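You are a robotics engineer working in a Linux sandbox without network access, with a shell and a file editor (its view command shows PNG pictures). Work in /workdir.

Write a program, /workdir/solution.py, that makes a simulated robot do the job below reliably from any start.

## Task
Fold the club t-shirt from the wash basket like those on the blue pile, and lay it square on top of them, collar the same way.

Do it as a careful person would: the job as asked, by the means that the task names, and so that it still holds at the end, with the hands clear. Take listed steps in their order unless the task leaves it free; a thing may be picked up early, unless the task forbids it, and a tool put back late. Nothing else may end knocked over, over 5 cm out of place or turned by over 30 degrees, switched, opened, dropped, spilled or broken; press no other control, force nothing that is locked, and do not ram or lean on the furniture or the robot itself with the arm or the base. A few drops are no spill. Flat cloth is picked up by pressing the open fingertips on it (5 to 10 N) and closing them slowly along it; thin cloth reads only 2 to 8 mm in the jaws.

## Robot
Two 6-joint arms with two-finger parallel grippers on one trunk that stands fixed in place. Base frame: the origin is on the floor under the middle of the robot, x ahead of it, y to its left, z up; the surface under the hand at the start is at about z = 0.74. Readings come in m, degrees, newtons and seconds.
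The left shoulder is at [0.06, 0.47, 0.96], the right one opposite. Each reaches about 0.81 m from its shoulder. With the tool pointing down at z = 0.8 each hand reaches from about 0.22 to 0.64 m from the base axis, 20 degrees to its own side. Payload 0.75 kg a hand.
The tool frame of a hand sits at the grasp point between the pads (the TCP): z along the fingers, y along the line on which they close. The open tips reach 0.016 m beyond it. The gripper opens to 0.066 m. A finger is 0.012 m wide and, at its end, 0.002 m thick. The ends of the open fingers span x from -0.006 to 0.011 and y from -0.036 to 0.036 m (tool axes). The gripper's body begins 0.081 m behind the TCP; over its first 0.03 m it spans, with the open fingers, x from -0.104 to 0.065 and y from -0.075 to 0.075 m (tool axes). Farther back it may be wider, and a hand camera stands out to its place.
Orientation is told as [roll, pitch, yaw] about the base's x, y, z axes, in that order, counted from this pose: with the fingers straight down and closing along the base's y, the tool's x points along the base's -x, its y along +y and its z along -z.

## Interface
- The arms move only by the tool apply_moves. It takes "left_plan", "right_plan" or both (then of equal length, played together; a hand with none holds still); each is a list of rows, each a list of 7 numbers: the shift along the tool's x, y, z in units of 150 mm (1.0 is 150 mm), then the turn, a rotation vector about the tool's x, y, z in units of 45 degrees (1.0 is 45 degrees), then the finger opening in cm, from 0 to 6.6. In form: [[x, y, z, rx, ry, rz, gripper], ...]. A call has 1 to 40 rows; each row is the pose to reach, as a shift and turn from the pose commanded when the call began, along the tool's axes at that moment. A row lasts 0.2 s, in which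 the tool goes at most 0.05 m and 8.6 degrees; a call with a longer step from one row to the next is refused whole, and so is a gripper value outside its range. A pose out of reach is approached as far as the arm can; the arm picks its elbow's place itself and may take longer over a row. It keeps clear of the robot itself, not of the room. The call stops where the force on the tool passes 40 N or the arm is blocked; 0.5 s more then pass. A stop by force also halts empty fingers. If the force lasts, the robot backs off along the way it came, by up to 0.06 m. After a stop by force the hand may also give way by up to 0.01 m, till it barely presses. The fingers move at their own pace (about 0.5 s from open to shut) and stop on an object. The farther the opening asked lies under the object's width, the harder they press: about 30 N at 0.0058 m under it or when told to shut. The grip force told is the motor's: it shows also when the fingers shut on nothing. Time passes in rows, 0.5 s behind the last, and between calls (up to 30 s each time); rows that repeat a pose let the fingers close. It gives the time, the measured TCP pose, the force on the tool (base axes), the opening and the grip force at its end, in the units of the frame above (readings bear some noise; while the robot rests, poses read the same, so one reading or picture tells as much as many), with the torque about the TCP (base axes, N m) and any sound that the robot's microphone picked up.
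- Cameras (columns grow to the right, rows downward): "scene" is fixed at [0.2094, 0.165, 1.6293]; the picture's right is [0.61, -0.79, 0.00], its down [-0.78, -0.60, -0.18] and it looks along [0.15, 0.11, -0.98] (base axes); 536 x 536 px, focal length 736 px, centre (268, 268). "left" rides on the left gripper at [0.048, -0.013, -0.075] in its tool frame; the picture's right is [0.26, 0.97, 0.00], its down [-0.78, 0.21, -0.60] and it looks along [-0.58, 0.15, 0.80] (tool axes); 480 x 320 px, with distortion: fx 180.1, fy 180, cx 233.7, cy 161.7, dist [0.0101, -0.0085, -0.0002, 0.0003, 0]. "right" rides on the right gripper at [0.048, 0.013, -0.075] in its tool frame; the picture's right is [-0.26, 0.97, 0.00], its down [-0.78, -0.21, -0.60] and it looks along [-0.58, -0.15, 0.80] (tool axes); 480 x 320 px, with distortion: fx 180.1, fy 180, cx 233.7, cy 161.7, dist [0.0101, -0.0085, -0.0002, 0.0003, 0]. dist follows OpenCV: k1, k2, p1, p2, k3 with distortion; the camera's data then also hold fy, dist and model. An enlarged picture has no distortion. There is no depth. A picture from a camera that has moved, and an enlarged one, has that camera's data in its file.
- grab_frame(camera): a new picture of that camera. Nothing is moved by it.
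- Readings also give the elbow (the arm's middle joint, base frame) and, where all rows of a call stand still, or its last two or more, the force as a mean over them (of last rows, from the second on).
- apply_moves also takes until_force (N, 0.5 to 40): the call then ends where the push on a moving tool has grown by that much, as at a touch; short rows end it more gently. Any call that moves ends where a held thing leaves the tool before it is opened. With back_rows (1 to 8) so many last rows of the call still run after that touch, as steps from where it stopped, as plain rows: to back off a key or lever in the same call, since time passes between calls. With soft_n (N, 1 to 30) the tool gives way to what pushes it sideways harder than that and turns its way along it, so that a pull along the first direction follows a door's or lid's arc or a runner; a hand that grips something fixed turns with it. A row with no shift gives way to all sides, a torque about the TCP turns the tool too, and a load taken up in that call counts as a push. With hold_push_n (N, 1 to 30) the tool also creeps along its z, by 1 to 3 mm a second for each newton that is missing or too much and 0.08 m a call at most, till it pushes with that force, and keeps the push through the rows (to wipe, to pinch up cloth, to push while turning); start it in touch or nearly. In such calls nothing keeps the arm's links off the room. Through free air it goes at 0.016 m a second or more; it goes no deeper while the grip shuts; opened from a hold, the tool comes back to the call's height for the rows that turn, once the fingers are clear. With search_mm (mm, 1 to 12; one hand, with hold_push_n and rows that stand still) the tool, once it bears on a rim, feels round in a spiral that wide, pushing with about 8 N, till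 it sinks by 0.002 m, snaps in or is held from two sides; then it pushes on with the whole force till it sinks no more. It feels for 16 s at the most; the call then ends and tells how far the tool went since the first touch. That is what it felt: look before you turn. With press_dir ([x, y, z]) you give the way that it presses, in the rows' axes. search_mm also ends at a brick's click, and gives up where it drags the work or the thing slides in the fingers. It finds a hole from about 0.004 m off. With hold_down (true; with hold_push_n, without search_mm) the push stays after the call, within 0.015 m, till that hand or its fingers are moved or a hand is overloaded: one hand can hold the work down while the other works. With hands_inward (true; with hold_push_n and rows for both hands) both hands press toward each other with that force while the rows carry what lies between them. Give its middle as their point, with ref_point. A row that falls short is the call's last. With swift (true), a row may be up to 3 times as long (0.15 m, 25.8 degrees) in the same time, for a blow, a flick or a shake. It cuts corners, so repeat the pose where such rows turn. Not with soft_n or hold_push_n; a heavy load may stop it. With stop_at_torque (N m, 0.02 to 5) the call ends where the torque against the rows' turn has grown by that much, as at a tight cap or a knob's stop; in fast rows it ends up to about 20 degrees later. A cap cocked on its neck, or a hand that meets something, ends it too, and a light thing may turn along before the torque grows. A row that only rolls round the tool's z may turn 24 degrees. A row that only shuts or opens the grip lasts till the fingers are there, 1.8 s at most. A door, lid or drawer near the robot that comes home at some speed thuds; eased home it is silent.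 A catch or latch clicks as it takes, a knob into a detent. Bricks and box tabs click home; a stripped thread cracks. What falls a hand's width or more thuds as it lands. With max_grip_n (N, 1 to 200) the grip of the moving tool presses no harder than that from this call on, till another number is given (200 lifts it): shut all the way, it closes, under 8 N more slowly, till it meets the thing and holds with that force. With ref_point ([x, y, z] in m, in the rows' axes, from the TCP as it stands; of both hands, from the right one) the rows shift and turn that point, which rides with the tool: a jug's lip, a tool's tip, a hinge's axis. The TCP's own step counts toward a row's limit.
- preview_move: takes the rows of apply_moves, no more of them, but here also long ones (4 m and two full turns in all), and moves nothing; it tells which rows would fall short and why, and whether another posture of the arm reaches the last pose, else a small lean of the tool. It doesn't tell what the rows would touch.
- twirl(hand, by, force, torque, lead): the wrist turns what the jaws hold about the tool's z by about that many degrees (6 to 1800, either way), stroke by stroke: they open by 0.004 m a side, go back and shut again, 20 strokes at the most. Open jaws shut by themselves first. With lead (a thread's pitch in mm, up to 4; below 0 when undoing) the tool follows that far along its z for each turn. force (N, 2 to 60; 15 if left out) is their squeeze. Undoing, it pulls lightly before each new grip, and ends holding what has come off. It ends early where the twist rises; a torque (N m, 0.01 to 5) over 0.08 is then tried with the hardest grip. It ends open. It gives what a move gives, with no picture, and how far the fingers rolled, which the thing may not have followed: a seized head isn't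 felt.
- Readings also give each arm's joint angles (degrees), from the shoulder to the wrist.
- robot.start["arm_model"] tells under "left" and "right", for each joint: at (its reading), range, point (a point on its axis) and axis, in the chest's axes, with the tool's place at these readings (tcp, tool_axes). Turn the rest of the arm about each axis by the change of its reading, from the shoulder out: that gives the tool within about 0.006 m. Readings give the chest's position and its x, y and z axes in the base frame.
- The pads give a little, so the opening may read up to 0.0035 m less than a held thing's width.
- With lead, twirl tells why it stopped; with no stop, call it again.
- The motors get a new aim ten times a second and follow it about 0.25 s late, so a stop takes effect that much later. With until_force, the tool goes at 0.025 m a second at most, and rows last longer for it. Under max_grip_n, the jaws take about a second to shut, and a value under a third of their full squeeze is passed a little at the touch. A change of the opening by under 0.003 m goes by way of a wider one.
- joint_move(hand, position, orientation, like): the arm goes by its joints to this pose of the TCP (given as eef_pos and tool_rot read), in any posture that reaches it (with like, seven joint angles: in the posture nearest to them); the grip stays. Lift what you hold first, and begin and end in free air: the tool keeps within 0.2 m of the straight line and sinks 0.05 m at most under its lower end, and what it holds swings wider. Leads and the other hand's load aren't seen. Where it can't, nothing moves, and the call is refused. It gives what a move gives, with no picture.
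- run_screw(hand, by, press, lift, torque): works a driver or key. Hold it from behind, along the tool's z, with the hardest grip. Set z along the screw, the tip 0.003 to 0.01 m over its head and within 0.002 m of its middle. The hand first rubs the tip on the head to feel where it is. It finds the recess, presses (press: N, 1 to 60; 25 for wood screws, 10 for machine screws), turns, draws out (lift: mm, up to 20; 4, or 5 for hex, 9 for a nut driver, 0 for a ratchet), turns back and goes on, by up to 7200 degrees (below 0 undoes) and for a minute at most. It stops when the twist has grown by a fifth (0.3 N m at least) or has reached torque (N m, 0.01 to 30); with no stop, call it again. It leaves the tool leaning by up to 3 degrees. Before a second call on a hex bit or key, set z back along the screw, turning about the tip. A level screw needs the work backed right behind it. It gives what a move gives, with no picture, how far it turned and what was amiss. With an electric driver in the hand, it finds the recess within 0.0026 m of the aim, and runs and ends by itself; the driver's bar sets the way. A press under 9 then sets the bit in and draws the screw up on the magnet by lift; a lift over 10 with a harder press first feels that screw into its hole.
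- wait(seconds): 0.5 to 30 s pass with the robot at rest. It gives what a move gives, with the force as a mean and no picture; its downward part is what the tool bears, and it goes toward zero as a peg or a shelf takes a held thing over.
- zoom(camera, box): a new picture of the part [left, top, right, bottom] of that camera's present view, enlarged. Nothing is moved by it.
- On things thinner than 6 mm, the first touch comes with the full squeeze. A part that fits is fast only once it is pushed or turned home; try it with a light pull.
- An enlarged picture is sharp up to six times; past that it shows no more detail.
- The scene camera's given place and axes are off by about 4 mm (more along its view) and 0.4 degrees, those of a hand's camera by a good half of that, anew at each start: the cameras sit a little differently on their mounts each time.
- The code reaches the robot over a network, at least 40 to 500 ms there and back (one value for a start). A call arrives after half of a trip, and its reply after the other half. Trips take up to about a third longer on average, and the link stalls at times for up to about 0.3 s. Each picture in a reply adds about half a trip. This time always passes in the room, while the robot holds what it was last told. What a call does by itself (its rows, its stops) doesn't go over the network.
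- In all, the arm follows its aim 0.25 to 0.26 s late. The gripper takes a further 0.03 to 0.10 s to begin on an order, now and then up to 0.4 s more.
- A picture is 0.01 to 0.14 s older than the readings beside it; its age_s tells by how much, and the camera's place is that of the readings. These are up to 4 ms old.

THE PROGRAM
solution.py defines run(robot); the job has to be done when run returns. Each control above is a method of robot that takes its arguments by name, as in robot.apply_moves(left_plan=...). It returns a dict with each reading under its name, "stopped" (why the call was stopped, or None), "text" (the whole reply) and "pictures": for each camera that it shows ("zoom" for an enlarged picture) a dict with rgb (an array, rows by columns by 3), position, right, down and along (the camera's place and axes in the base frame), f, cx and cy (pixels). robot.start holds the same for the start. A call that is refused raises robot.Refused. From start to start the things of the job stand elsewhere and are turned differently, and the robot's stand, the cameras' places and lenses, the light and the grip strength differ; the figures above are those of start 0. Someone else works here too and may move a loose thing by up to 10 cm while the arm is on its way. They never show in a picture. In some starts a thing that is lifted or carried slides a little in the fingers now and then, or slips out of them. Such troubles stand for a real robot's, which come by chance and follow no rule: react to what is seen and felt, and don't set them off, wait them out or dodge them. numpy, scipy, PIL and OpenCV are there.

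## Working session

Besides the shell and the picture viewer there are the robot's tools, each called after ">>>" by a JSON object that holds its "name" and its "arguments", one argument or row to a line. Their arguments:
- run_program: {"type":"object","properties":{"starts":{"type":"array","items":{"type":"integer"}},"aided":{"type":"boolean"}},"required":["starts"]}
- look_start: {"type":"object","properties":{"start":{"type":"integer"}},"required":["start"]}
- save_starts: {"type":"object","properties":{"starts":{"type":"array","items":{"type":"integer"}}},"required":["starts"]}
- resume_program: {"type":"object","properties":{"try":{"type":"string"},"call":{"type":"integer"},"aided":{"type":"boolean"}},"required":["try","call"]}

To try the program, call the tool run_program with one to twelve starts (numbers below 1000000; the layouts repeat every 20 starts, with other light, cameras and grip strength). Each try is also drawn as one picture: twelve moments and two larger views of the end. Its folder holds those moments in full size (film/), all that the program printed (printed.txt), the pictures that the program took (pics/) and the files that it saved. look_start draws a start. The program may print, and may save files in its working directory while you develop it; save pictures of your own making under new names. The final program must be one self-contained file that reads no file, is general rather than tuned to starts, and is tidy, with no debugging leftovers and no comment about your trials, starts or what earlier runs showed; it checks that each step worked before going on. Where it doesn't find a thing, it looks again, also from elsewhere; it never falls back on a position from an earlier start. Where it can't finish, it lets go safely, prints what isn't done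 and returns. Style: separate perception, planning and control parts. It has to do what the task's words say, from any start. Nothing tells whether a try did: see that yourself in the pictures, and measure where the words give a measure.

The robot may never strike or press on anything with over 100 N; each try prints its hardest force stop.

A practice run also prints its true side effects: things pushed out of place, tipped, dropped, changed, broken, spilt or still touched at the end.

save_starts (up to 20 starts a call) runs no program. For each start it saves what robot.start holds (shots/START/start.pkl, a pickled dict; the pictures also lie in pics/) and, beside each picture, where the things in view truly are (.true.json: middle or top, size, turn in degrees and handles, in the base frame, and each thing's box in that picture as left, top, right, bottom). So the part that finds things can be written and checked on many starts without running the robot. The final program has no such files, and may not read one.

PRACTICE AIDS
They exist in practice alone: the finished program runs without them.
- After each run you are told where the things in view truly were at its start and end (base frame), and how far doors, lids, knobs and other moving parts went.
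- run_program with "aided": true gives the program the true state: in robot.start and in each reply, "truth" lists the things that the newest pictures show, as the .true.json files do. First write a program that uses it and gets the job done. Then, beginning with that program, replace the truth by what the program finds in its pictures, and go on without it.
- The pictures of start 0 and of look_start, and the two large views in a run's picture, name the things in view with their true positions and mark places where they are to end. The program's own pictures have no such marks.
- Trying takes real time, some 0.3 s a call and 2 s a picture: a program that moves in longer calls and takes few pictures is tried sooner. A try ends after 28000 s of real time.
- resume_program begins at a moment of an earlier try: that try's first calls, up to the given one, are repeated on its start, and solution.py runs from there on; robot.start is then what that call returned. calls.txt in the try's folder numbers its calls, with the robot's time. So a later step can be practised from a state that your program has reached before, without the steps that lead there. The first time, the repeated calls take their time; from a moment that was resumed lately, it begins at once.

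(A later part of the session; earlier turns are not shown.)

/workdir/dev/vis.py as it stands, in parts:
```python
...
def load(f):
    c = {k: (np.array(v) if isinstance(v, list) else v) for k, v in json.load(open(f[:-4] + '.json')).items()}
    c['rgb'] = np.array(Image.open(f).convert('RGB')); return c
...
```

```bash
cd /workdir; cut -c1-220 runs/014_start1/log.txt; grep -B1 'gap 0.0' runs/014_start18/log.txt runs/014_start5/log.txt -h | grep ' 0.7[0-9 ]*\] e' | cut -c1-100
```

```text
0.9 r [ 0.351 -0.01   0.982] e[  0   0 -13] F[1 3 2] gap 66.0 t0 
1.9 l [0.433 0.379 1.008] e[ 0  0 -6] F[1 0 0] gap 66.0 t1 
2.9 r [ 0.351 -0.01   1.032] e[ -1  -1 -26] F[ 0  0 -1] gap 66.0 t1 
5.5 r [ 0.3   -0.308  0.85 ] e[-2  2 -3] F[ 1  1 -1] gap 49.9 t1 
6.4 r [ 0.3   -0.308  0.85 ] e[-2  1 -4] F[0 1 0] gap 49.9 t1 
7.7 r [ 0.302 -0.309  0.774] e[0 1 0] F[0 0 1] gap 49.9 t1 
9.4 r [ 0.302 -0.309  0.774] e[  0   1 -12] F[0 1 1] gap 49.9 t1 
11.1 r [ 0.302 -0.309  0.774] e[ -1   0 -18] F[-1  0  4] gap 0.0 t1 
12.1 r [ 0.302 -0.309  0.854] e[ -5  -2 -29] F[ 1  0 -1] gap 0.0 t1 

13.2 r [ 0.302 -0.309  0.904] e[ -5  -1 -28] F[ 0 -1 -1] gap 0.0 t0 
16.3 r [ 0.45  -0.308  0.85 ] e[ -6   0 -24] F[-3  0  0] gap 50.2 t1 
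17.3 r [ 0.45  -0.308  0.85 ] e[-10  -1 -17] F[ 0 -1 -1] gap 50.2 t1 
18.6 r [ 0.46  -0.307  0.787] e[-8  0 -4] F[-2 -1  0] gap 50.2 t1 
20.3 r [ 0.46  -0.307  0.787] e[ -7   1 -19] F[-2  0  1] gap 50.2 t1 
22.1 r [ 0.46  -0.307  0.787] e[ -5   2 -25] F[-1  1  1] gap 0.0 t1 
23.2 r [ 0.46  -0.307  0.867] e[-10   0 -38] F[0 1 0] gap 0.0 t1 

24.3 r [ 0.46  -0.307  0.917] e[ -7   1 -39] F[ 1  0 -1] gap 0.0 t1 
27.4 r [ 0.62  -0.258  0.85 ] e[ -6   2 -34] F[-5 -2  0] gap 50.4 t2 
28.4 r [ 0.62  -0.258  0.85 ] e[ -6   2 -17] F[-4 -1  0] gap 50.4 t1 
29.7 r [ 0.626 -0.26   0.787] e[ -7   2 -11] F[-5 -2  0] gap 50.4 t1 
31.4 r [ 0.626 -0.26   0.787] e[ -4   3 -21] F[0 0 1] gap 50.4 t1 
33.1 r [ 0.626 -0.26   0.787] e[ -6   2 -32] F[0 0 3] gap 0.0 t1 
34.2 r [ 0.626 -0.26   0.867] e[ -7   1 -49] F[-1  0 -1] gap 0.0 t1 

35.3 r [ 0.626 -0.26   0.917] e[ -3   2 -47] F[5 2 0] gap 0.0 t1 
36.4 r [ 0.68  -0.258  0.85 ] e[ -2   0 -30] F[1 0 1] gap 50.2 t0 
37.4 r [ 0.68  -0.258  0.85 ] e[ -8  -2 -29] F[-2 -1  0] gap 50.2 t1 
38.5 r [ 0.688 -0.256  0.799] e[ -7  -1 -13] F[-5 -1  0] gap 50.2 t1 
40.2 r [ 0.688 -0.256  0.799] e[ -4   0 -25] F[-2 -1  1] gap 50.2 t1 
41.8 r [ 0.688 -0.256  0.799] e[ -5   0 -35] F[3 0 0] gap 0.0 t1 
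42.9 r [ 0.688 -0.256  0.879] e[ -7  -4 -57] F[ 0  1 -1] gap 0.0 t0 

44.0 r [ 0.688 -0.256  0.929] e[ -4  -3 -50] F[6 2 0] gap 0.0 t1 
46.5 r [ 0.35  -0.108  0.85 ] e[ -2  -5 -39] F[ 2  2 -1] gap 50.4 t1 
47.4 r [ 0.35  -0.108  0.85 ] e[ -5  -8 -20] F[ 0  0 -1] gap 50.4 t1 
48.7 r [ 0.354 -0.1    0.79 ] e[-3 -9 -6] F[-2 -2  1] gap 50.4 t1 
50.4 r [ 0.354 -0.1    0.79 ] e[ -3  -8 -21] F[-1 -1  2] gap 50.4 t1 
52.1 r [ 0.354 -0.1    0.79 ] e[ -3  -7 -30] F[ 0 -2  1] gap 0.0 t1 
53.2 r [ 0.354 -0.1    0.87 ] e[ -5 -10 -43] F[ 1  0 -1] gap 0.0 t1 

9.7 r [ 0.301 -0.613  0.775] e[  0   2 -12] F[1 0 0] gap 50.0 t1 
11.4 r [ 0.301 -0.613  0.775] e[ -1   2 -17] F[-1  0  1] gap 0.0 t1 
20.8 r [ 0.459 -0.611  0.786] e[ -5  -1 -20] F[-1  0  1] gap 49.7 t1 
22.3 r [ 0.459 -0.611  0.786] e[ -6   0 -27] F[-1 -1  1] gap 0.0 t1 
31.5 r [ 0.628 -0.56   0.792] e[ -5  -1 -23] F[-1  0  0] gap 50.0 t1 
33.0 r [ 0.628 -0.56   0.792] e[ -6   0 -32] F[1 0 0] gap 0.0 t1 
40.3 r [ 0.688 -0.56   0.796] e[ -5  -2 -25] F[-2  1  0] gap 49.7 t1 
42.0 r [ 0.688 -0.56   0.796] e[ -6  -1 -32] F[-1  1  1] gap 0.0 t1 
51.2 r [ 0.357 -0.408  0.78 ] e[  0  -2 -13] F[1 0 1] gap 49.3 t1 
52.7 r [ 0.357 -0.408  0.78 ] e[ -1  -1 -19] F[0 0 1] gap 0.0 t1 
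10.4 r [ 0.303 -0.443  0.773] e[ 0  1 -8] F[1 0 1] gap 49.9 t1 
12.0 r [ 0.303 -0.443  0.773] e[ -2   0 -12] F[0 1 1] gap 0.0 t1 
21.8 r [ 0.458 -0.442  0.784] e[ -3   1 -18] F[0 0 1] gap 49.9 t1 
23.4 r [ 0.458 -0.442  0.784] e[ -3   1 -24] F[0 0 0] gap 0.0 t1 
33.4 r [ 0.627 -0.389  0.79 ] e[ -4  -2 -23] F[ 0 -1  1] gap 49.9 t1 
35.2 r [ 0.627 -0.389  0.79 ] e[ -5  -2 -33] F[-2  0  0] gap 0.0 t1 
43.2 r [ 0.688 -0.394  0.794] e[ -5   3 -25] F[-2  0  1] gap 49.6 t1 
45.1 r [ 0.688 -0.394  0.794] e[ -6   3 -35] F[-2  0  0] gap 0.0 t1 
54.6 r [ 0.356 -0.238  0.783] e[ -3  -2 -14] F[0 0 1] gap 49.6 t1 
56.4 r [ 0.356 -0.238  0.783] e[ -3  -3 -22] F[0 0 1] gap 0.0 t1 
```

```bash
cd /workdir && cat dev/kin.py dev/ctl.py
```

```text
import numpy as np, cv2
from scipy.spatial.transform import Rotation as Rot

TOOL_DOWN = np.diag([-1.0, 1.0, -1.0])
UP = np.array([0.0, 0.0, 1.0])
SHOULDER = {'left': np.array([0.06, 0.47, 0.96]), 'right': np.array([0.06, -0.47, 0.96])}
L1, L2, L3, BEND = 0.3059, 0.300, 0.1997, 11.25
RANGE = np.array([[-175, 175], [-104, 70], [0, 0], [2, 178], [-175, 175], [-105, 126], [-175, 175]], float)

def unit(v):
    v = np.asarray(v, float)
    return v / np.linalg.norm(v)

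def from_rpy(rpy):
    return Rot.from_euler('xyz', rpy, degrees=True).as_matrix() @ TOOL_DOWN

def to_rpy(R):
    return Rot.from_matrix(R @ TOOL_DOWN).as_euler('xyz', degrees=True)

def turn(axis, deg):
    return cv2.Rodrigues(unit(axis) * np.radians(deg))[0]

def fk(hand, q):
    s = 1 if hand == 'right' else -1
    A = turn(UP, s * q[0])
    e = SHOULDER[hand] + A @ turn([0, 1, 0], q[1] + BEND) @ UP * L1
    F = A @ turn([0, 1, 0], q[1] + q[3])
    w = e + F @ UP * L2
    R = F @ turn(UP, s * q[4]) @ turn([0, 1, 0], q[5]) @ turn(UP, s * q[6])
    return w + R[:, 2] * L3, R

def ik(hand, p, R, flip=False):
    s = 1 if hand == 'right' else -1
    w = np.asarray(p) - R[:, 2] * L3 - SHOULDER[hand]
    az = np.degrees(np.arctan2(w[1], w[0]))
    r, d = np.hypot(w[0], w[1]), np.linalg.norm(w)
    if d > L1 + L2 - 0.002 or d < 0.1:
        return None
    a = np.degrees(np.arccos((L1**2 + d * d - L2**2) / (2 * L1 * d)))
    b = np.degrees(np.arccos((L2**2 + d * d - L1**2) / (2 * L2 * d)))
    el = np.degrees(np.arctan2(r, w[2]))
    q1 = el - a - BEND
    F = turn(UP, az) @ turn([0, 1, 0], el + b)
    M = F.T @ R
    q5 = np.degrees(np.arccos(np.clip(M[2, 2], -1, 1)))
    q4 = np.degrees(np.arctan2(M[1, 2], M[0, 2]))
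    q6 = np.degrees(np.arctan2(M[2, 1], -M[2, 0]))
    if flip:
        q4, q5, q6 = (q4 + 360) % 360 - 180, -q5, (q6 + 360) % 360 - 180
    return np.array([s * az, q1, 0, el + b - q1, s * q4, q5, s * q6])

def margin(q):
    if q is None:
        return -999
    m = np.minimum(q - RANGE[:, 0], RANGE[:, 1] - q)
    return np.delete(m, 2).min()
import time, pickle, os
from kin import *
TABLE_Z = 0.74
DOWN = -UP
_log = None
def log(*a):
    global _log
    if _log is None: _log = open('log.txt', 'w')
    print(*a, file=_log, flush=True)
def frame(z, yhint):
    z = unit(z); y = unit(np.asarray(yhint, float) - z * np.dot(yhint, z))
    return np.column_stack([np.cross(y, z), y, z])
def angle(Ra, Rb):
    return np.degrees(np.arccos(np.clip((np.sum(Ra * Rb) - 1) / 2, -1, 1)))
def hdir(deg): return np.array([np.cos(np.radians(deg)), np.sin(np.radians(deg)), 0])
class OutOfReach(Exception): pass
def easy(hand, p, R, m=3):
    q = ik(hand, p, R)
    return q is not None and margin(q) > m and q[3] > 20 + 2 * m and q[5] > 8 + 2 * m and abs(q[4]) < 120 - 3 * m
class Arm:
    def __init__(self, robot, hand):
        self.robot, self.hand = robot, hand
        self.take(robot.start)
        self.p, self.R = self.pos.copy(), self.rot.copy()
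        if robot.start['clock'] == 0: self.R = TOOL_DOWN.copy(); self.p = self.pos + [0, 0, 0.006]
        self.g = 6.6 if self.gap > 0.03 else 0.0
        sy = 1 if hand == 'right' else -1
        self.cam_p = np.array([0.048, 0.013 * sy, -0.075])
        al = unit([-0.576, -0.153 * sy, 0.803]); ri = unit([-0.257 * sy, 0.966, 0]); ri = unit(ri - al * (ri @ al))
        self.cam_R = np.column_stack([ri, np.cross(al, ri), al])
    def take(self, r):
        h = self.hand; self.last = r
        if h + '_eef_pos' in r:
            self.pos = np.array(r[h + '_eef_pos']); self.rot = from_rpy(r[h + '_tool_rot'])
            self.gap = r[h + '_finger_gap']; self.force = np.array(r[h + '_ft_force']); self.q = np.array(r[h + '_joint angles'])
        return r
    def row(self, p, R, g):
        if not easy(self.hand, p, R, 0): raise OutOfReach(self.hand, p, ik(self.hand, p, R))
        return [float(v) for v in (*(self.R.T @ (p - self.p) / 0.15), *(Rot.from_matrix(self.R.T @ R).as_rotvec(degrees=True) / 45), g)]
    def lean(self, p, R):
        """R, leaned towards the line from the shoulder just as far as reach demands"""
        if easy(self.hand, p, R): return R
        plain = lambda t: turn(UP, self.az(p)) @ turn([0, -1, 0], t) @ TOOL_DOWN
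        ok = [t for t in range(-40, 150, 3) if easy(self.hand, p, plain(t))]
        if not ok: raise OutOfReach(self.hand, p)
        out = plain(np.median(ok))[:, 2]; ax = np.cross(R[:, 2], out)
        for a in np.arange(0, 130, 1.0):
            Q = turn(ax, a) @ R
            if easy(self.hand, p, Q): return Q
        raise OutOfReach(self.hand, p, 'lean', ik(self.hand, p, R))
    def down(self, p, yaw=0.0, tilt=0.0):
        return self.lean(np.array(p, float), turn(UP, yaw) @ turn([0, -1, 0], tilt) @ TOOL_DOWN)
    def path(self, ways, step=0.04, ang=7.0):
        out = []; p0, R0, g0 = self.p, self.R, self.g
        for w in ways:
            w = tuple(w) + (None,) * 4
            p1 = p0 if w[0] is None else np.array(w[0], float)
            R1 = self.lean(p1, R0 if w[1] is None else w[1])
            g1 = g0 if w[2] is None else w[2]
            rv = Rot.from_matrix(R0.T @ R1).as_rotvec()
            n = max(int(np.ceil(max(np.linalg.norm(p1 - p0) / step, np.degrees(np.linalg.norm(rv)) / ang))), w[3] or 1)
            while True:
                seg = [(p0, R0, g0)]
                for k in range(1, n + 1):
                    p = p0 + (p1 - p0) * k / n
                    seg.append((p, self.lean(p, R0 @ Rot.from_rotvec(rv * k / n).as_matrix()), g1))
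                if max(angle(a[1], b[1]) for a, b in zip(seg, seg[1:])) < ang * 1.2 or n > 60: break
                n += 1
            out += seg[1:]
            p0, R0, g0 = seg[-1]
        return out
    def play(self, poses, **kw):
        for i in range(0, len(poses), 40):
            part = poses[i:i + 40]; t = time.time()
            r = self.take(self.robot.apply_moves(**{self.hand + '_plan': [self.row(*x) for x in part]}, **kw))
            self.done(part[-1], r, t)
            if r['stopped']: break
        return r
    def done(self, pose, r, t):
        self.p, self.R, self.g = pose
        extra = [l for l in r['text'].split('\n') if not l.startswith(('left_', 'right_', 'chest', 'clock')) and 'joints allow' not in l]
        log(f"{r['clock']:.1f} {self.hand[0]} {self.p.round(3)} e{((self.pos-self.p)*1000).round(0).astype(int)} F{self.force.round().astype(int)} gap {self.gap*1000:.1f} t{time.time()-t:.0f}", r['stopped'] or '', *extra)
        if r['stopped'] or 'out of reach' in r['text']: self.p, self.R = self.pos.copy(), self.rot.copy()
    def go(self, *ways, step=0.04, ang=7.0, **kw):
        return self.play(self.path(ways, step, ang), **kw)
    def sweep_path(self, p, R, g=None, step=0.047, ang=8.3):
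        q0, q1 = ik(self.hand, self.p, self.R), ik(self.hand, p, R)
        if q0 is None: q0 = self.q
        if margin(q1) < 0: raise OutOfReach(self.hand, p, q1)
        g = self.g if g is None else g
        fine = [fk(self.hand, q0 + (q1 - q0) * t) for t in np.linspace(0, 1, 200)]
        fine[-1] = (np.array(p, float), R)
        out, last, prev = [], (self.p, self.R), None
        for x in fine:
            if prev is not None and (np.linalg.norm(x[0] - last[0]) > step or angle(last[1], x[1]) > ang):
                out.append((*prev, g)); last = prev
            prev = x
        out.append((*fine[-1], g))
        return out
    def sweep(self, p, R, g=None, fast=False):
        if fast: return self.play(self.sweep_path(p, R, g, 0.09, 20), swift=True)
        return self.play(self.sweep_path(p, R, g))
    def sync(self):
        t = time.time()
        r = self.take(self.robot.joint_move(hand=self.hand, position=[float(v) for v in self.p], orientation=[float(v) for v in to_rpy(self.R)], like=[float(v) for v in self.q]))
        self.done((self.p, self.R, self.g), r, t)
    def cam_pose(self, eye, target, up, above=0.0):
        al = unit(np.array(target, float) - eye); ri = unit(np.cross(al, up))
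        C = np.column_stack([ri, np.cross(al, ri), al]) @ turn([1, 0, 0], -above)
        R = C @ self.cam_R.T
        return np.array(eye) - R @ self.cam_p, R
    def az(self, p):
        d = np.array(p[:2]) - SHOULDER[self.hand][:2]
        return np.degrees(np.arctan2(d[1], d[0]))
def shirt(r): return thing(r, 'blue club')
def thing(r, name):
    return next((t for t in r.get('truth', []) if t['name'].startswith(name)), None)
def both(L, pl, A, pr, **kw):
    n = max(len(pl), len(pr)); pl = pl + [pl[-1]] * (n - len(pl)); pr = pr + [pr[-1]] * (n - len(pr))
    for i in range(0, n, 40):
        t = time.time()
        r = L.robot.apply_moves(left_plan=[L.row(*x) for x in pl[i:i+40]], right_plan=[A.row(*x) for x in pr[i:i+40]], **kw)
        for a, p in ((L, pl), (A, pr)):
            a.take(r); a.done(p[i:i+40][-1], r, t)
        if r['stopped']: break
    return r
def go2(L, A, ways, step=0.04, ang=7.0, **kw):
    pl, pr = [], []
    sv = (L.p, L.R, L.g, A.p, A.R, A.g)
    for wl, wr in ways:
        n = max(len(L.path([wl], step, ang)), len(A.path([wr], step, ang)))
        f = lambda w: (tuple(w) + (None,) * 3)[:3] + (n,)
        while True:
            a, b = L.path([f(wl)], step, ang), A.path([f(wr)], step, ang)
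            if len(a) == len(b): break
            n += 1
        pl += a; pr += b
        L.p, L.R, L.g = pl[-1]; A.p, A.R, A.g = pr[-1]
    L.p, L.R, L.g, A.p, A.R, A.g = sv
    return both(L, pl, A, pr, **kw)
def start_no():
    return int(os.environ.get('START') or os.getcwd().split('_start')[1].split('_')[0])
def tr(robot, cam='scene', tag=''):
    r = robot.grab_frame(camera=cam); s = shirt(r)
    if s is None and cam != 'scene': s = shirt(robot.grab_frame(camera='scene'))
    if s: log(tag, 'corners', s['own_corners'], 'neck', s['neck'], 'open', s['lies_open'], 'top', s['top_z'])
    return s
def look(robot, A, y=-0.38, tag=''):
    A.sweep(*fk('right',[A.az([0.45,y]),-22,0,62,0,122,168]),0,True); s = tr(robot,'right',tag); robot.zoom(camera='right',box=[105,0,375,180]); return s
def pinch(A, xy, yaw, z=0.750, g=5.0, tilt=0, pic=False):
    p = np.array([xy[0], xy[1], z]); yaw = near_yaw(A, p, yaw); R = A.down(p, yaw, tilt)
    A.sweep(p - 0.07 * R[:, 2], R, g, True)
    A.go((p - 0.02 * R[:, 2],), (p,), step=0.025)
    if pic: A.robot.grab_frame(camera=A.hand)
    A.go((None, None, 0)); return yaw
def near_yaw(A, p, yaw, centre=-60):
    return (yaw - A.az(p) - centre + 90) % 180 - 90 + centre + A.az(p)
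def look(robot, A, y=-0.33, tag='', q5=113):
    A.sweep(*fk('right',[A.az([0.45,y]),-18,0,54,0,q5+4,168]),0,True); s = tr(robot,'right',tag); robot.zoom(camera='right',box=[105,0,375,180]); return s
```

```bash
cd /workdir && cat solution.py && cat dev/mock.py dev/vis.py dev/top.py dev/mont.py && ls runs
```

```text
import sys; sys.path.insert(0,'/workdir/dev')
from ctl import *
def run(robot):
    A=Arm(robot,'right'); L=Arm(robot,'left')
    A.sync(); L.sync()
    b=thing(robot.start,'wash')['centre']; y=b[1]-0.26
    for p,yaw in (([0.3,y-0.2],0),([0.45,y-0.2],90),([0.62,y-0.15],0),([0.68,y-0.15],0),([0.35,y],60)):
        p=np.array(p+[0.85]); R=A.down(p-[0,0,.1],yaw)
        A.go((A.p+[0,0,0.05],)); A.sweep(p,R,5); A.sync(); sag=A.pos-A.p
        A.go((p-sag-[0,0,0.08],),step=0.03)
        z0=A.p[2]
        A.play([(A.p,A.R,5)]*5,hold_push_n=6,press_dir=list(A.R.T@DOWN))
        A.play([(A.p,A.R,5)]*2+[(A.p,A.R,0)],hold_push_n=6,press_dir=list(A.R.T@DOWN))
        A.go((A.p+[0,0,0.08],)); log('')
    if b[1]>0.1:
        pl=np.array([0.35,y,0.85]); pr=np.array([0.4,y-0.3,0.85])
        both(L,L.sweep_path(pl+[0,0,0.1],L.down(pl-[0,0,.1],-60),5),A,A.sweep_path(pr,A.down(pr,0),5))
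        go2(L,A,[((pl-[0,0,0.065],),(pr-[0,0,0.075],))])
        both(L,[(L.p,L.R,5)]*5+[(L.p,L.R,0)],A,[(A.p,A.R,5)]*5+[(A.p,A.R,0)],hold_push_n=6)
        go2(L,A,[((pl,),(pr,))])
import sys, os, pickle, json, runpy
sys.path.insert(0, '/workdir/dev')
from kin import *
class Mock:
    class Refused(Exception): pass
    def __init__(s, n, things=None):
        s.start = pickle.load(open(f'/workdir/shots/{n%20}/start.pkl', 'rb'))
        s.truth = s.start['truth'] = json.load(open(f'/workdir/shots/{n%20}/pics/000_scene.true.json'))['things']
        s.c = {h: [np.array(s.start[h + '_eef_pos']) + [0, 0, .006], TOOL_DOWN.copy(), 6.6] for h in ('left', 'right')}; s.t = 0; s.mock = True
    def reply(s):
        r = dict(s.start); r['clock'] = s.t; r['text'] = ''
        for h, (p, R, g) in s.c.items():
            r[h + '_eef_pos'] = p; r[h + '_tool_rot'] = to_rpy(R); r[h + '_finger_gap'] = max(g / 100, 0.004); r[h + '_joint angles'] = ik(h, p, R)
        return r
    def apply_moves(s, left_plan=None, right_plan=None, swift=False, **kw):
        for h, pl in (('left', left_plan), ('right', right_plan)):
            if pl is None: continue
            assert len(pl) <= 40
            p, R, g = s.c[h]; a = np.array([[0] * 7] + pl); k = 3 if swift else 1
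            assert np.linalg.norm(np.diff(a[:, :3], axis=0), axis=1).max() * .15 <= .05 * k, 'step'
            rs = Rot.from_rotvec(a[:, 3:6] * 45, degrees=True)
            assert np.degrees((rs[:-1].inv() * rs[1:]).magnitude()).max() <= 8.6 * k, 'turn'
            s.c[h] = [p + R @ a[-1, :3] * .15, R @ rs[-1].as_matrix(), a[-1, 6]]; n = len(pl)
        s.t += .2 * n + .7
        return s.reply()
    def joint_move(s, **k): return s.reply()
    def grab_frame(s, **k): return s.reply()
    def zoom(s, **k): return s.reply()
    def wait(s, **k): return s.reply()
if __name__ == '__main__':
    os.chdir('/tmp')
    for n in sys.argv[1:]:
        os.environ['START'] = n; m = Mock(int(n))
        try: runpy.run_path('/workdir/solution.py')['run'](m); print(n, 'ok', round(m.t))
        except Exception as e:
            import traceback; tb = traceback.extract_tb(e.__traceback__); print(n, 'FAIL', repr(e)[:300], [f.lineno for f in tb if 'solution' in f.filename])
import numpy as np, cv2
def project(cam, P):
    d = np.asarray(P, float) - cam['position']
    z = d @ cam['along']; x = d @ cam['right'] / np.maximum(z,1e-6); y = d @ cam['down'] / np.maximum(z,1e-6)
    if cam.get('dist') is not None:
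        k1, k2, p1, p2, k3 = cam['dist']; r2 = np.minimum(x * x + y * y, 3.5); k = 1 + k1 * r2 + k2 * r2 * r2
        x, y = x * k + 2 * p1 * x * y + p2 * (r2 + 2 * x * x), y * k + p1 * (r2 + 2 * y * y) + 2 * p2 * x * y
    return np.stack([np.where(z > 0.01, cam['cx'] + cam['f'] * x, -1e4), cam['cy'] + cam.get('fy', cam['f']) * y], -1)
def topview(cam, x0, x1, y0, y1, res, z=0.74, grid=True):
    X, Y = np.meshgrid(np.arange(x1, x0, -res), np.arange(y1, y0, -res), indexing='ij')
    uv = project(cam, np.stack([X, Y, X * 0 + z], -1)).astype(np.float32)
    im = cv2.remap(np.ascontiguousarray(cam['rgb']), uv[..., 0]-0.5, uv[..., 1]-0.5, cv2.INTER_LINEAR)
    if grid:
        for x in np.arange(np.ceil(x0 * 10) / 10, x1, 0.1):
            for y in np.arange(np.ceil(y0 * 10) / 10, y1, 0.1):
                cv2.circle(im, (int((y1 - y) / res), int((x1 - x) / res)), 1, (255, 0, 0), -1)
            cv2.putText(im, f'{x:.1f}', (0, int((x1 - x) / res)), 0, 0.35, (255, 0, 255))
        for y in np.arange(np.ceil(y0 * 10) / 10, y1, 0.1):
            cv2.putText(im, f'{y:.1f}', (int((y1 - y) / res) - 12, 10), 0, 0.35, (255, 0, 255))
    return im
import json
from PIL import Image
def load(f):
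    c = {k: (np.array(v) if isinstance(v, list) else v) for k, v in json.load(open(f[:-4] + '.json')).items()}
    c['rgb'] = np.array(Image.open(f).convert('RGB')); return c
def save(f, im): cv2.imwrite(f, im[..., ::-1] if im.ndim == 3 else im)
import sys,glob; sys.path.insert(0,'/workdir/dev')
from vis import *
# top.py cols res x0 x1 y0 y1 files
cols=int(sys.argv[1]); res,x0,x1,y0,y1=map(float,sys.argv[2:7]); ims=[]
for f in sys.argv[7:]:
    im=topview(load(f),x0,x1,y0,y1,res); im=(255*(im/255.)**0.75).astype(np.uint8)
    cv2.putText(im,f.split('/')[-3]+' '+f.split('/')[-1][:3],(25,im.shape[0]-4),0,0.4,(255,255,0)); ims.append(im)
while len(ims)%cols: ims.append(ims[0]*0)
save('/workdir/pics/m.png',np.vstack([np.hstack(ims[i:i+cols]) for i in range(0,len(ims),cols)]))
import sys,glob,os
from PIL import Image, ImageDraw
# usage: mont.py out cols width files...
out,cols,w=sys.argv[1],int(sys.argv[2]),int(sys.argv[3]); fs=sys.argv[4:]
ims=[Image.open(f).convert('RGB') for f in fs]
h=int(w*ims[0].height/ims[0].width)
M=Image.new('RGB',(w*cols,h*((len(ims)+cols-1)//cols)))
for i,(f,im) in enumerate(zip(fs,ims)):
    s=min(w/im.width,h/im.height); im=im.resize((int(im.width*s),int(im.height*s)),Image.LANCZOS)
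    ps=f.split('/'); lab=(next((p for p in ps if '_start' in p),'')+' '+ps[-1])[:-4]
    d=ImageDraw.Draw(im); d.rectangle((0,0,6*len(lab),11),fill='black'); d.text((1,0),lab,fill='yellow')
    M.paste(im,(w*(i%cols),h*(i//cols)))
M.save(out)
002_start1
003_start0
004_start0
005_start0
006_start0
007_start0
007_start1
007_start10
007_start12
007_start15
007_start17
007_start18
007_start19
007_start2
007_start3
007_start5
007_start7
008_start25
008_start45
008_start5
008_start65
009_start25
009_start45
009_start5
009_start65
010_start5
011_start5
012_start5
013_start5
014_start1
014_start18
014_start5
```

View /workdir/start0/pics/000_scene.png

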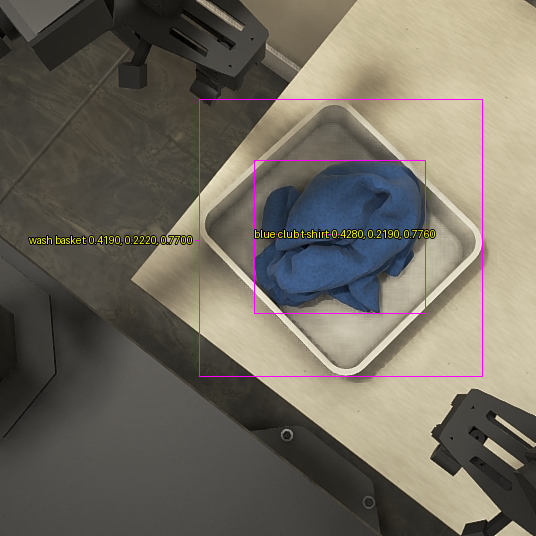

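```bash
cd /workdir && ls runs/009_start5 runs/009_start5/pics runs/010_start5 runs/010_start5/pics runs/013_start5 runs/013_start5/pics; cat runs/009_start5/calls.txt | cut -c1-150; cat runs/009_start5/log.txt | cut -c1-220
```

```text
runs/009_start5:
calls.txt
film
film.png
log.txt
pics
printed.txt
solution.py

runs/009_start5/pics:
000_left.json
000_left.png
000_right.json
000_right.png
000_scene.json
000_scene.png
006_right.json
006_right.png
008_right.json
008_right.png
010_right.json
010_right.png
014_scene.json
014_scene.png
015_left.json
015_left.png
016_right.json
016_right.png
019_scene.json
019_scene.png
023_right.json
023_right.png
024_zoom.json
024_zoom.png

runs/010_start5:
calls.txt
film
film.png
log.txt
pics
printed.txt
solution.py

runs/010_start5/pics:
020_scene.json
020_scene.png
029_scene.json
029_scene.png
031_scene.json
031_scene.png
035_right.json
035_right.png
036_zoom.json
036_zoom.png

runs/013_start5:
calls.txt
film
film.png
log.txt
pics
printed.txt
solution.py

runs/013_start5/pics:
044_left.json
044_left.png
045_right.json
045_right.png
049_scene.json
049_scene.png
051_scene.json
051_scene.png
053_scene.json
053_scene.png
057_right.json
057_right.png
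058_zoom.json
058_zoom.png
1 3.9 s apply_moves
2 5.7 s apply_moves
3 11.3 s apply_moves
4 11.6 s grab_frame
5 13.4 s apply_moves
6 13.7 s grab_frame
7 15.7 s apply_moves
8 16.0 s grab_frame
9 18.6 s apply_moves
10 21.4 s apply_moves
11 21.7 s grab_frame
12 22.2 s grab_frame
13 22.6 s grab_frame
14 27.8 s apply_moves
15 28.1 s grab_frame
16 33.1 s apply_moves
17 36.6 s apply_moves
18 36.9 s grab_frame
19 37.3 s zoom
3.9 l [0.397 0.136 0.857] e[-3 -2 -1] F[0 0 1] gap 66.0 t2 
3.9 r [ 0.4  -0.35  1.  ] e[-1  2 -5] F[ 1  0 -1] gap 66.0 t2 
5.7 l [0.397 0.11  0.76 ] e[-2 -2  5] F[-4  2 12] gap 65.7 t3 
11.3 l [ 0.38 -0.08  1.36] e[  1  -7 -15] F[-2  3 -3] gap 5.6 t40 
 corners [[0.369, -0.15, 0.936], [0.315, -0.153, 1.086], [0.378, -0.094, 1.328], [0.423, -0.103, 0.971]] neck [0.354, -0.095, 1.207] open 0.1 top 1.371
13.4 r [ 0.384 -0.185  1.018] e[ 2  0 -9] F[0 0 0] gap 66.0 t13 
15.7 r [ 0.425 -0.099  0.974] e[-4 -4 -7] F[-2 -1  0] gap 66.0 t24 
18.6 r [ 0.425 -0.099  0.974] e[-2 -3 -6] F[-1 -1  1] gap 1.5 t19 
21.4 l [ 0.38 -0.02  1.2 ] e[-4 -5 -7] F[0 1 0] gap 5.6 t21 
21.4 r [ 0.38 -0.42  1.2 ] e[ 0  3 -5] F[ 0  0 -2] gap 1.5 t21 
 corners [[0.381, -0.454, 1.176], [0.358, -0.305, 1.055], [0.372, -0.02, 1.175], [0.369, -0.322, 0.921]] neck [0.371, -0.097, 1.037] open 0.18 top 1.242
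27.8 l [ 0.27 -0.13  0.83] e[ -1   6 -11] F[-1  2  1] gap 5.6 t28 
27.8 r [ 0.27 -0.53  0.8 ] e[3 0 2] F[0 0 0] gap 1.5 t28 
 corners [[0.28, -0.56, 0.795], [0.342, -0.417, 0.742], [0.262, -0.117, 0.803], [0.492, -0.428, 0.741]] neck [0.415, -0.194, 0.744] open 0.51 top 0.855
33.1 l [0.3  0.3  1.05] e[ 1 -4 -5] F[ 1 -2  0] gap 65.7 t10 
33.1 r [ 0.35 -0.58  1.05] e[-2  0 -5] F[-2  2  0] gap 66.0 t10 
36.6 r [ 0.311 -0.412  1.314] e[ 4  0 -7] F[0 0 0] gap 0.0 t2 
 corners [[0.262, -0.578, 0.743], [0.342, -0.418, 0.742], [0.235, -0.106, 0.746], [0.492, -0.428, 0.741]] neck [0.416, -0.194, 0.742] open 0.65 top 0.773
```

```bash
cd /workdir && python3 - <<'E'
import json
for n in range(20):
    t=json.load(open(f'shots/{n}/pics/000_scene.true.json'))['things']
    b=[x for x in t if x['name'].startswith('wash')][0]
    print(n,b['centre'],b.get('turn') or b.get('yaw') or {k:v for k,v in b.items() if k not in('name','centre','box')})
print(json.dumps(t)[:1500])
E
```

```text
0 [0.419, 0.222, 0.77] -99.0
1 [0.437, 0.152, 0.77] -115.0
2 [0.456, -0.098, 0.77] -75.0
3 [0.429, -0.099, 0.77] -117.0
4 [0.417, -0.015, 0.77] -112.0
5 [0.402, 0.018, 0.77] -101.0
6 [0.421, -0.078, 0.77] -69.0
7 [0.43, -0.083, 0.77] -106.0
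8 [0.441, 0.121, 0.77] -71.0
9 [0.445, 0.029, 0.77] -75.0
10 [0.453, 0.108, 0.77] -100.0
11 [0.404, -0.07, 0.77] -90.0
12 [0.421, -0.13, 0.77] -75.0
13 [0.388, -0.039, 0.77] -94.0
14 [0.411, -0.035, 0.77] -82.0
15 [0.464, -0.106, 0.77] -108.0
16 [0.424, 0.13, 0.77] -121.0
17 [0.386, 0.15, 0.77] -92.0
18 [0.4, -0.15, 0.77] -89.0
19 [0.46, 0.073, 0.77] -124.0
[{"name": "blue club t-shirt", "centre": [0.467, 0.067, 0.776], "corners": [[0.384, 0.006, 0.761], [0.538, -0.008, 0.785], [0.501, 0.163, 0.757], [0.387, 0.15, 0.747]], "top_z": 0.845, "own_corners": [[0.427, 0.054, 0.746], [0.468, 0.096, 0.745], [0.489, 0.156, 0.745], [0.472, 0.006, 0.745]], "lies_open": 0.2, "neck": [0.513, 0.112, 0.769], "box": [73, 348, 277, 528]}, {"name": "wash basket", "centre": [0.46, 0.073, 0.77], "size": [0.25, 0.23, 0.06], "yaw": -124.0, "tilt": 0, "foot_top_z": [0.74, 0.8], "box": [66, 305, 305, 536]}]
```

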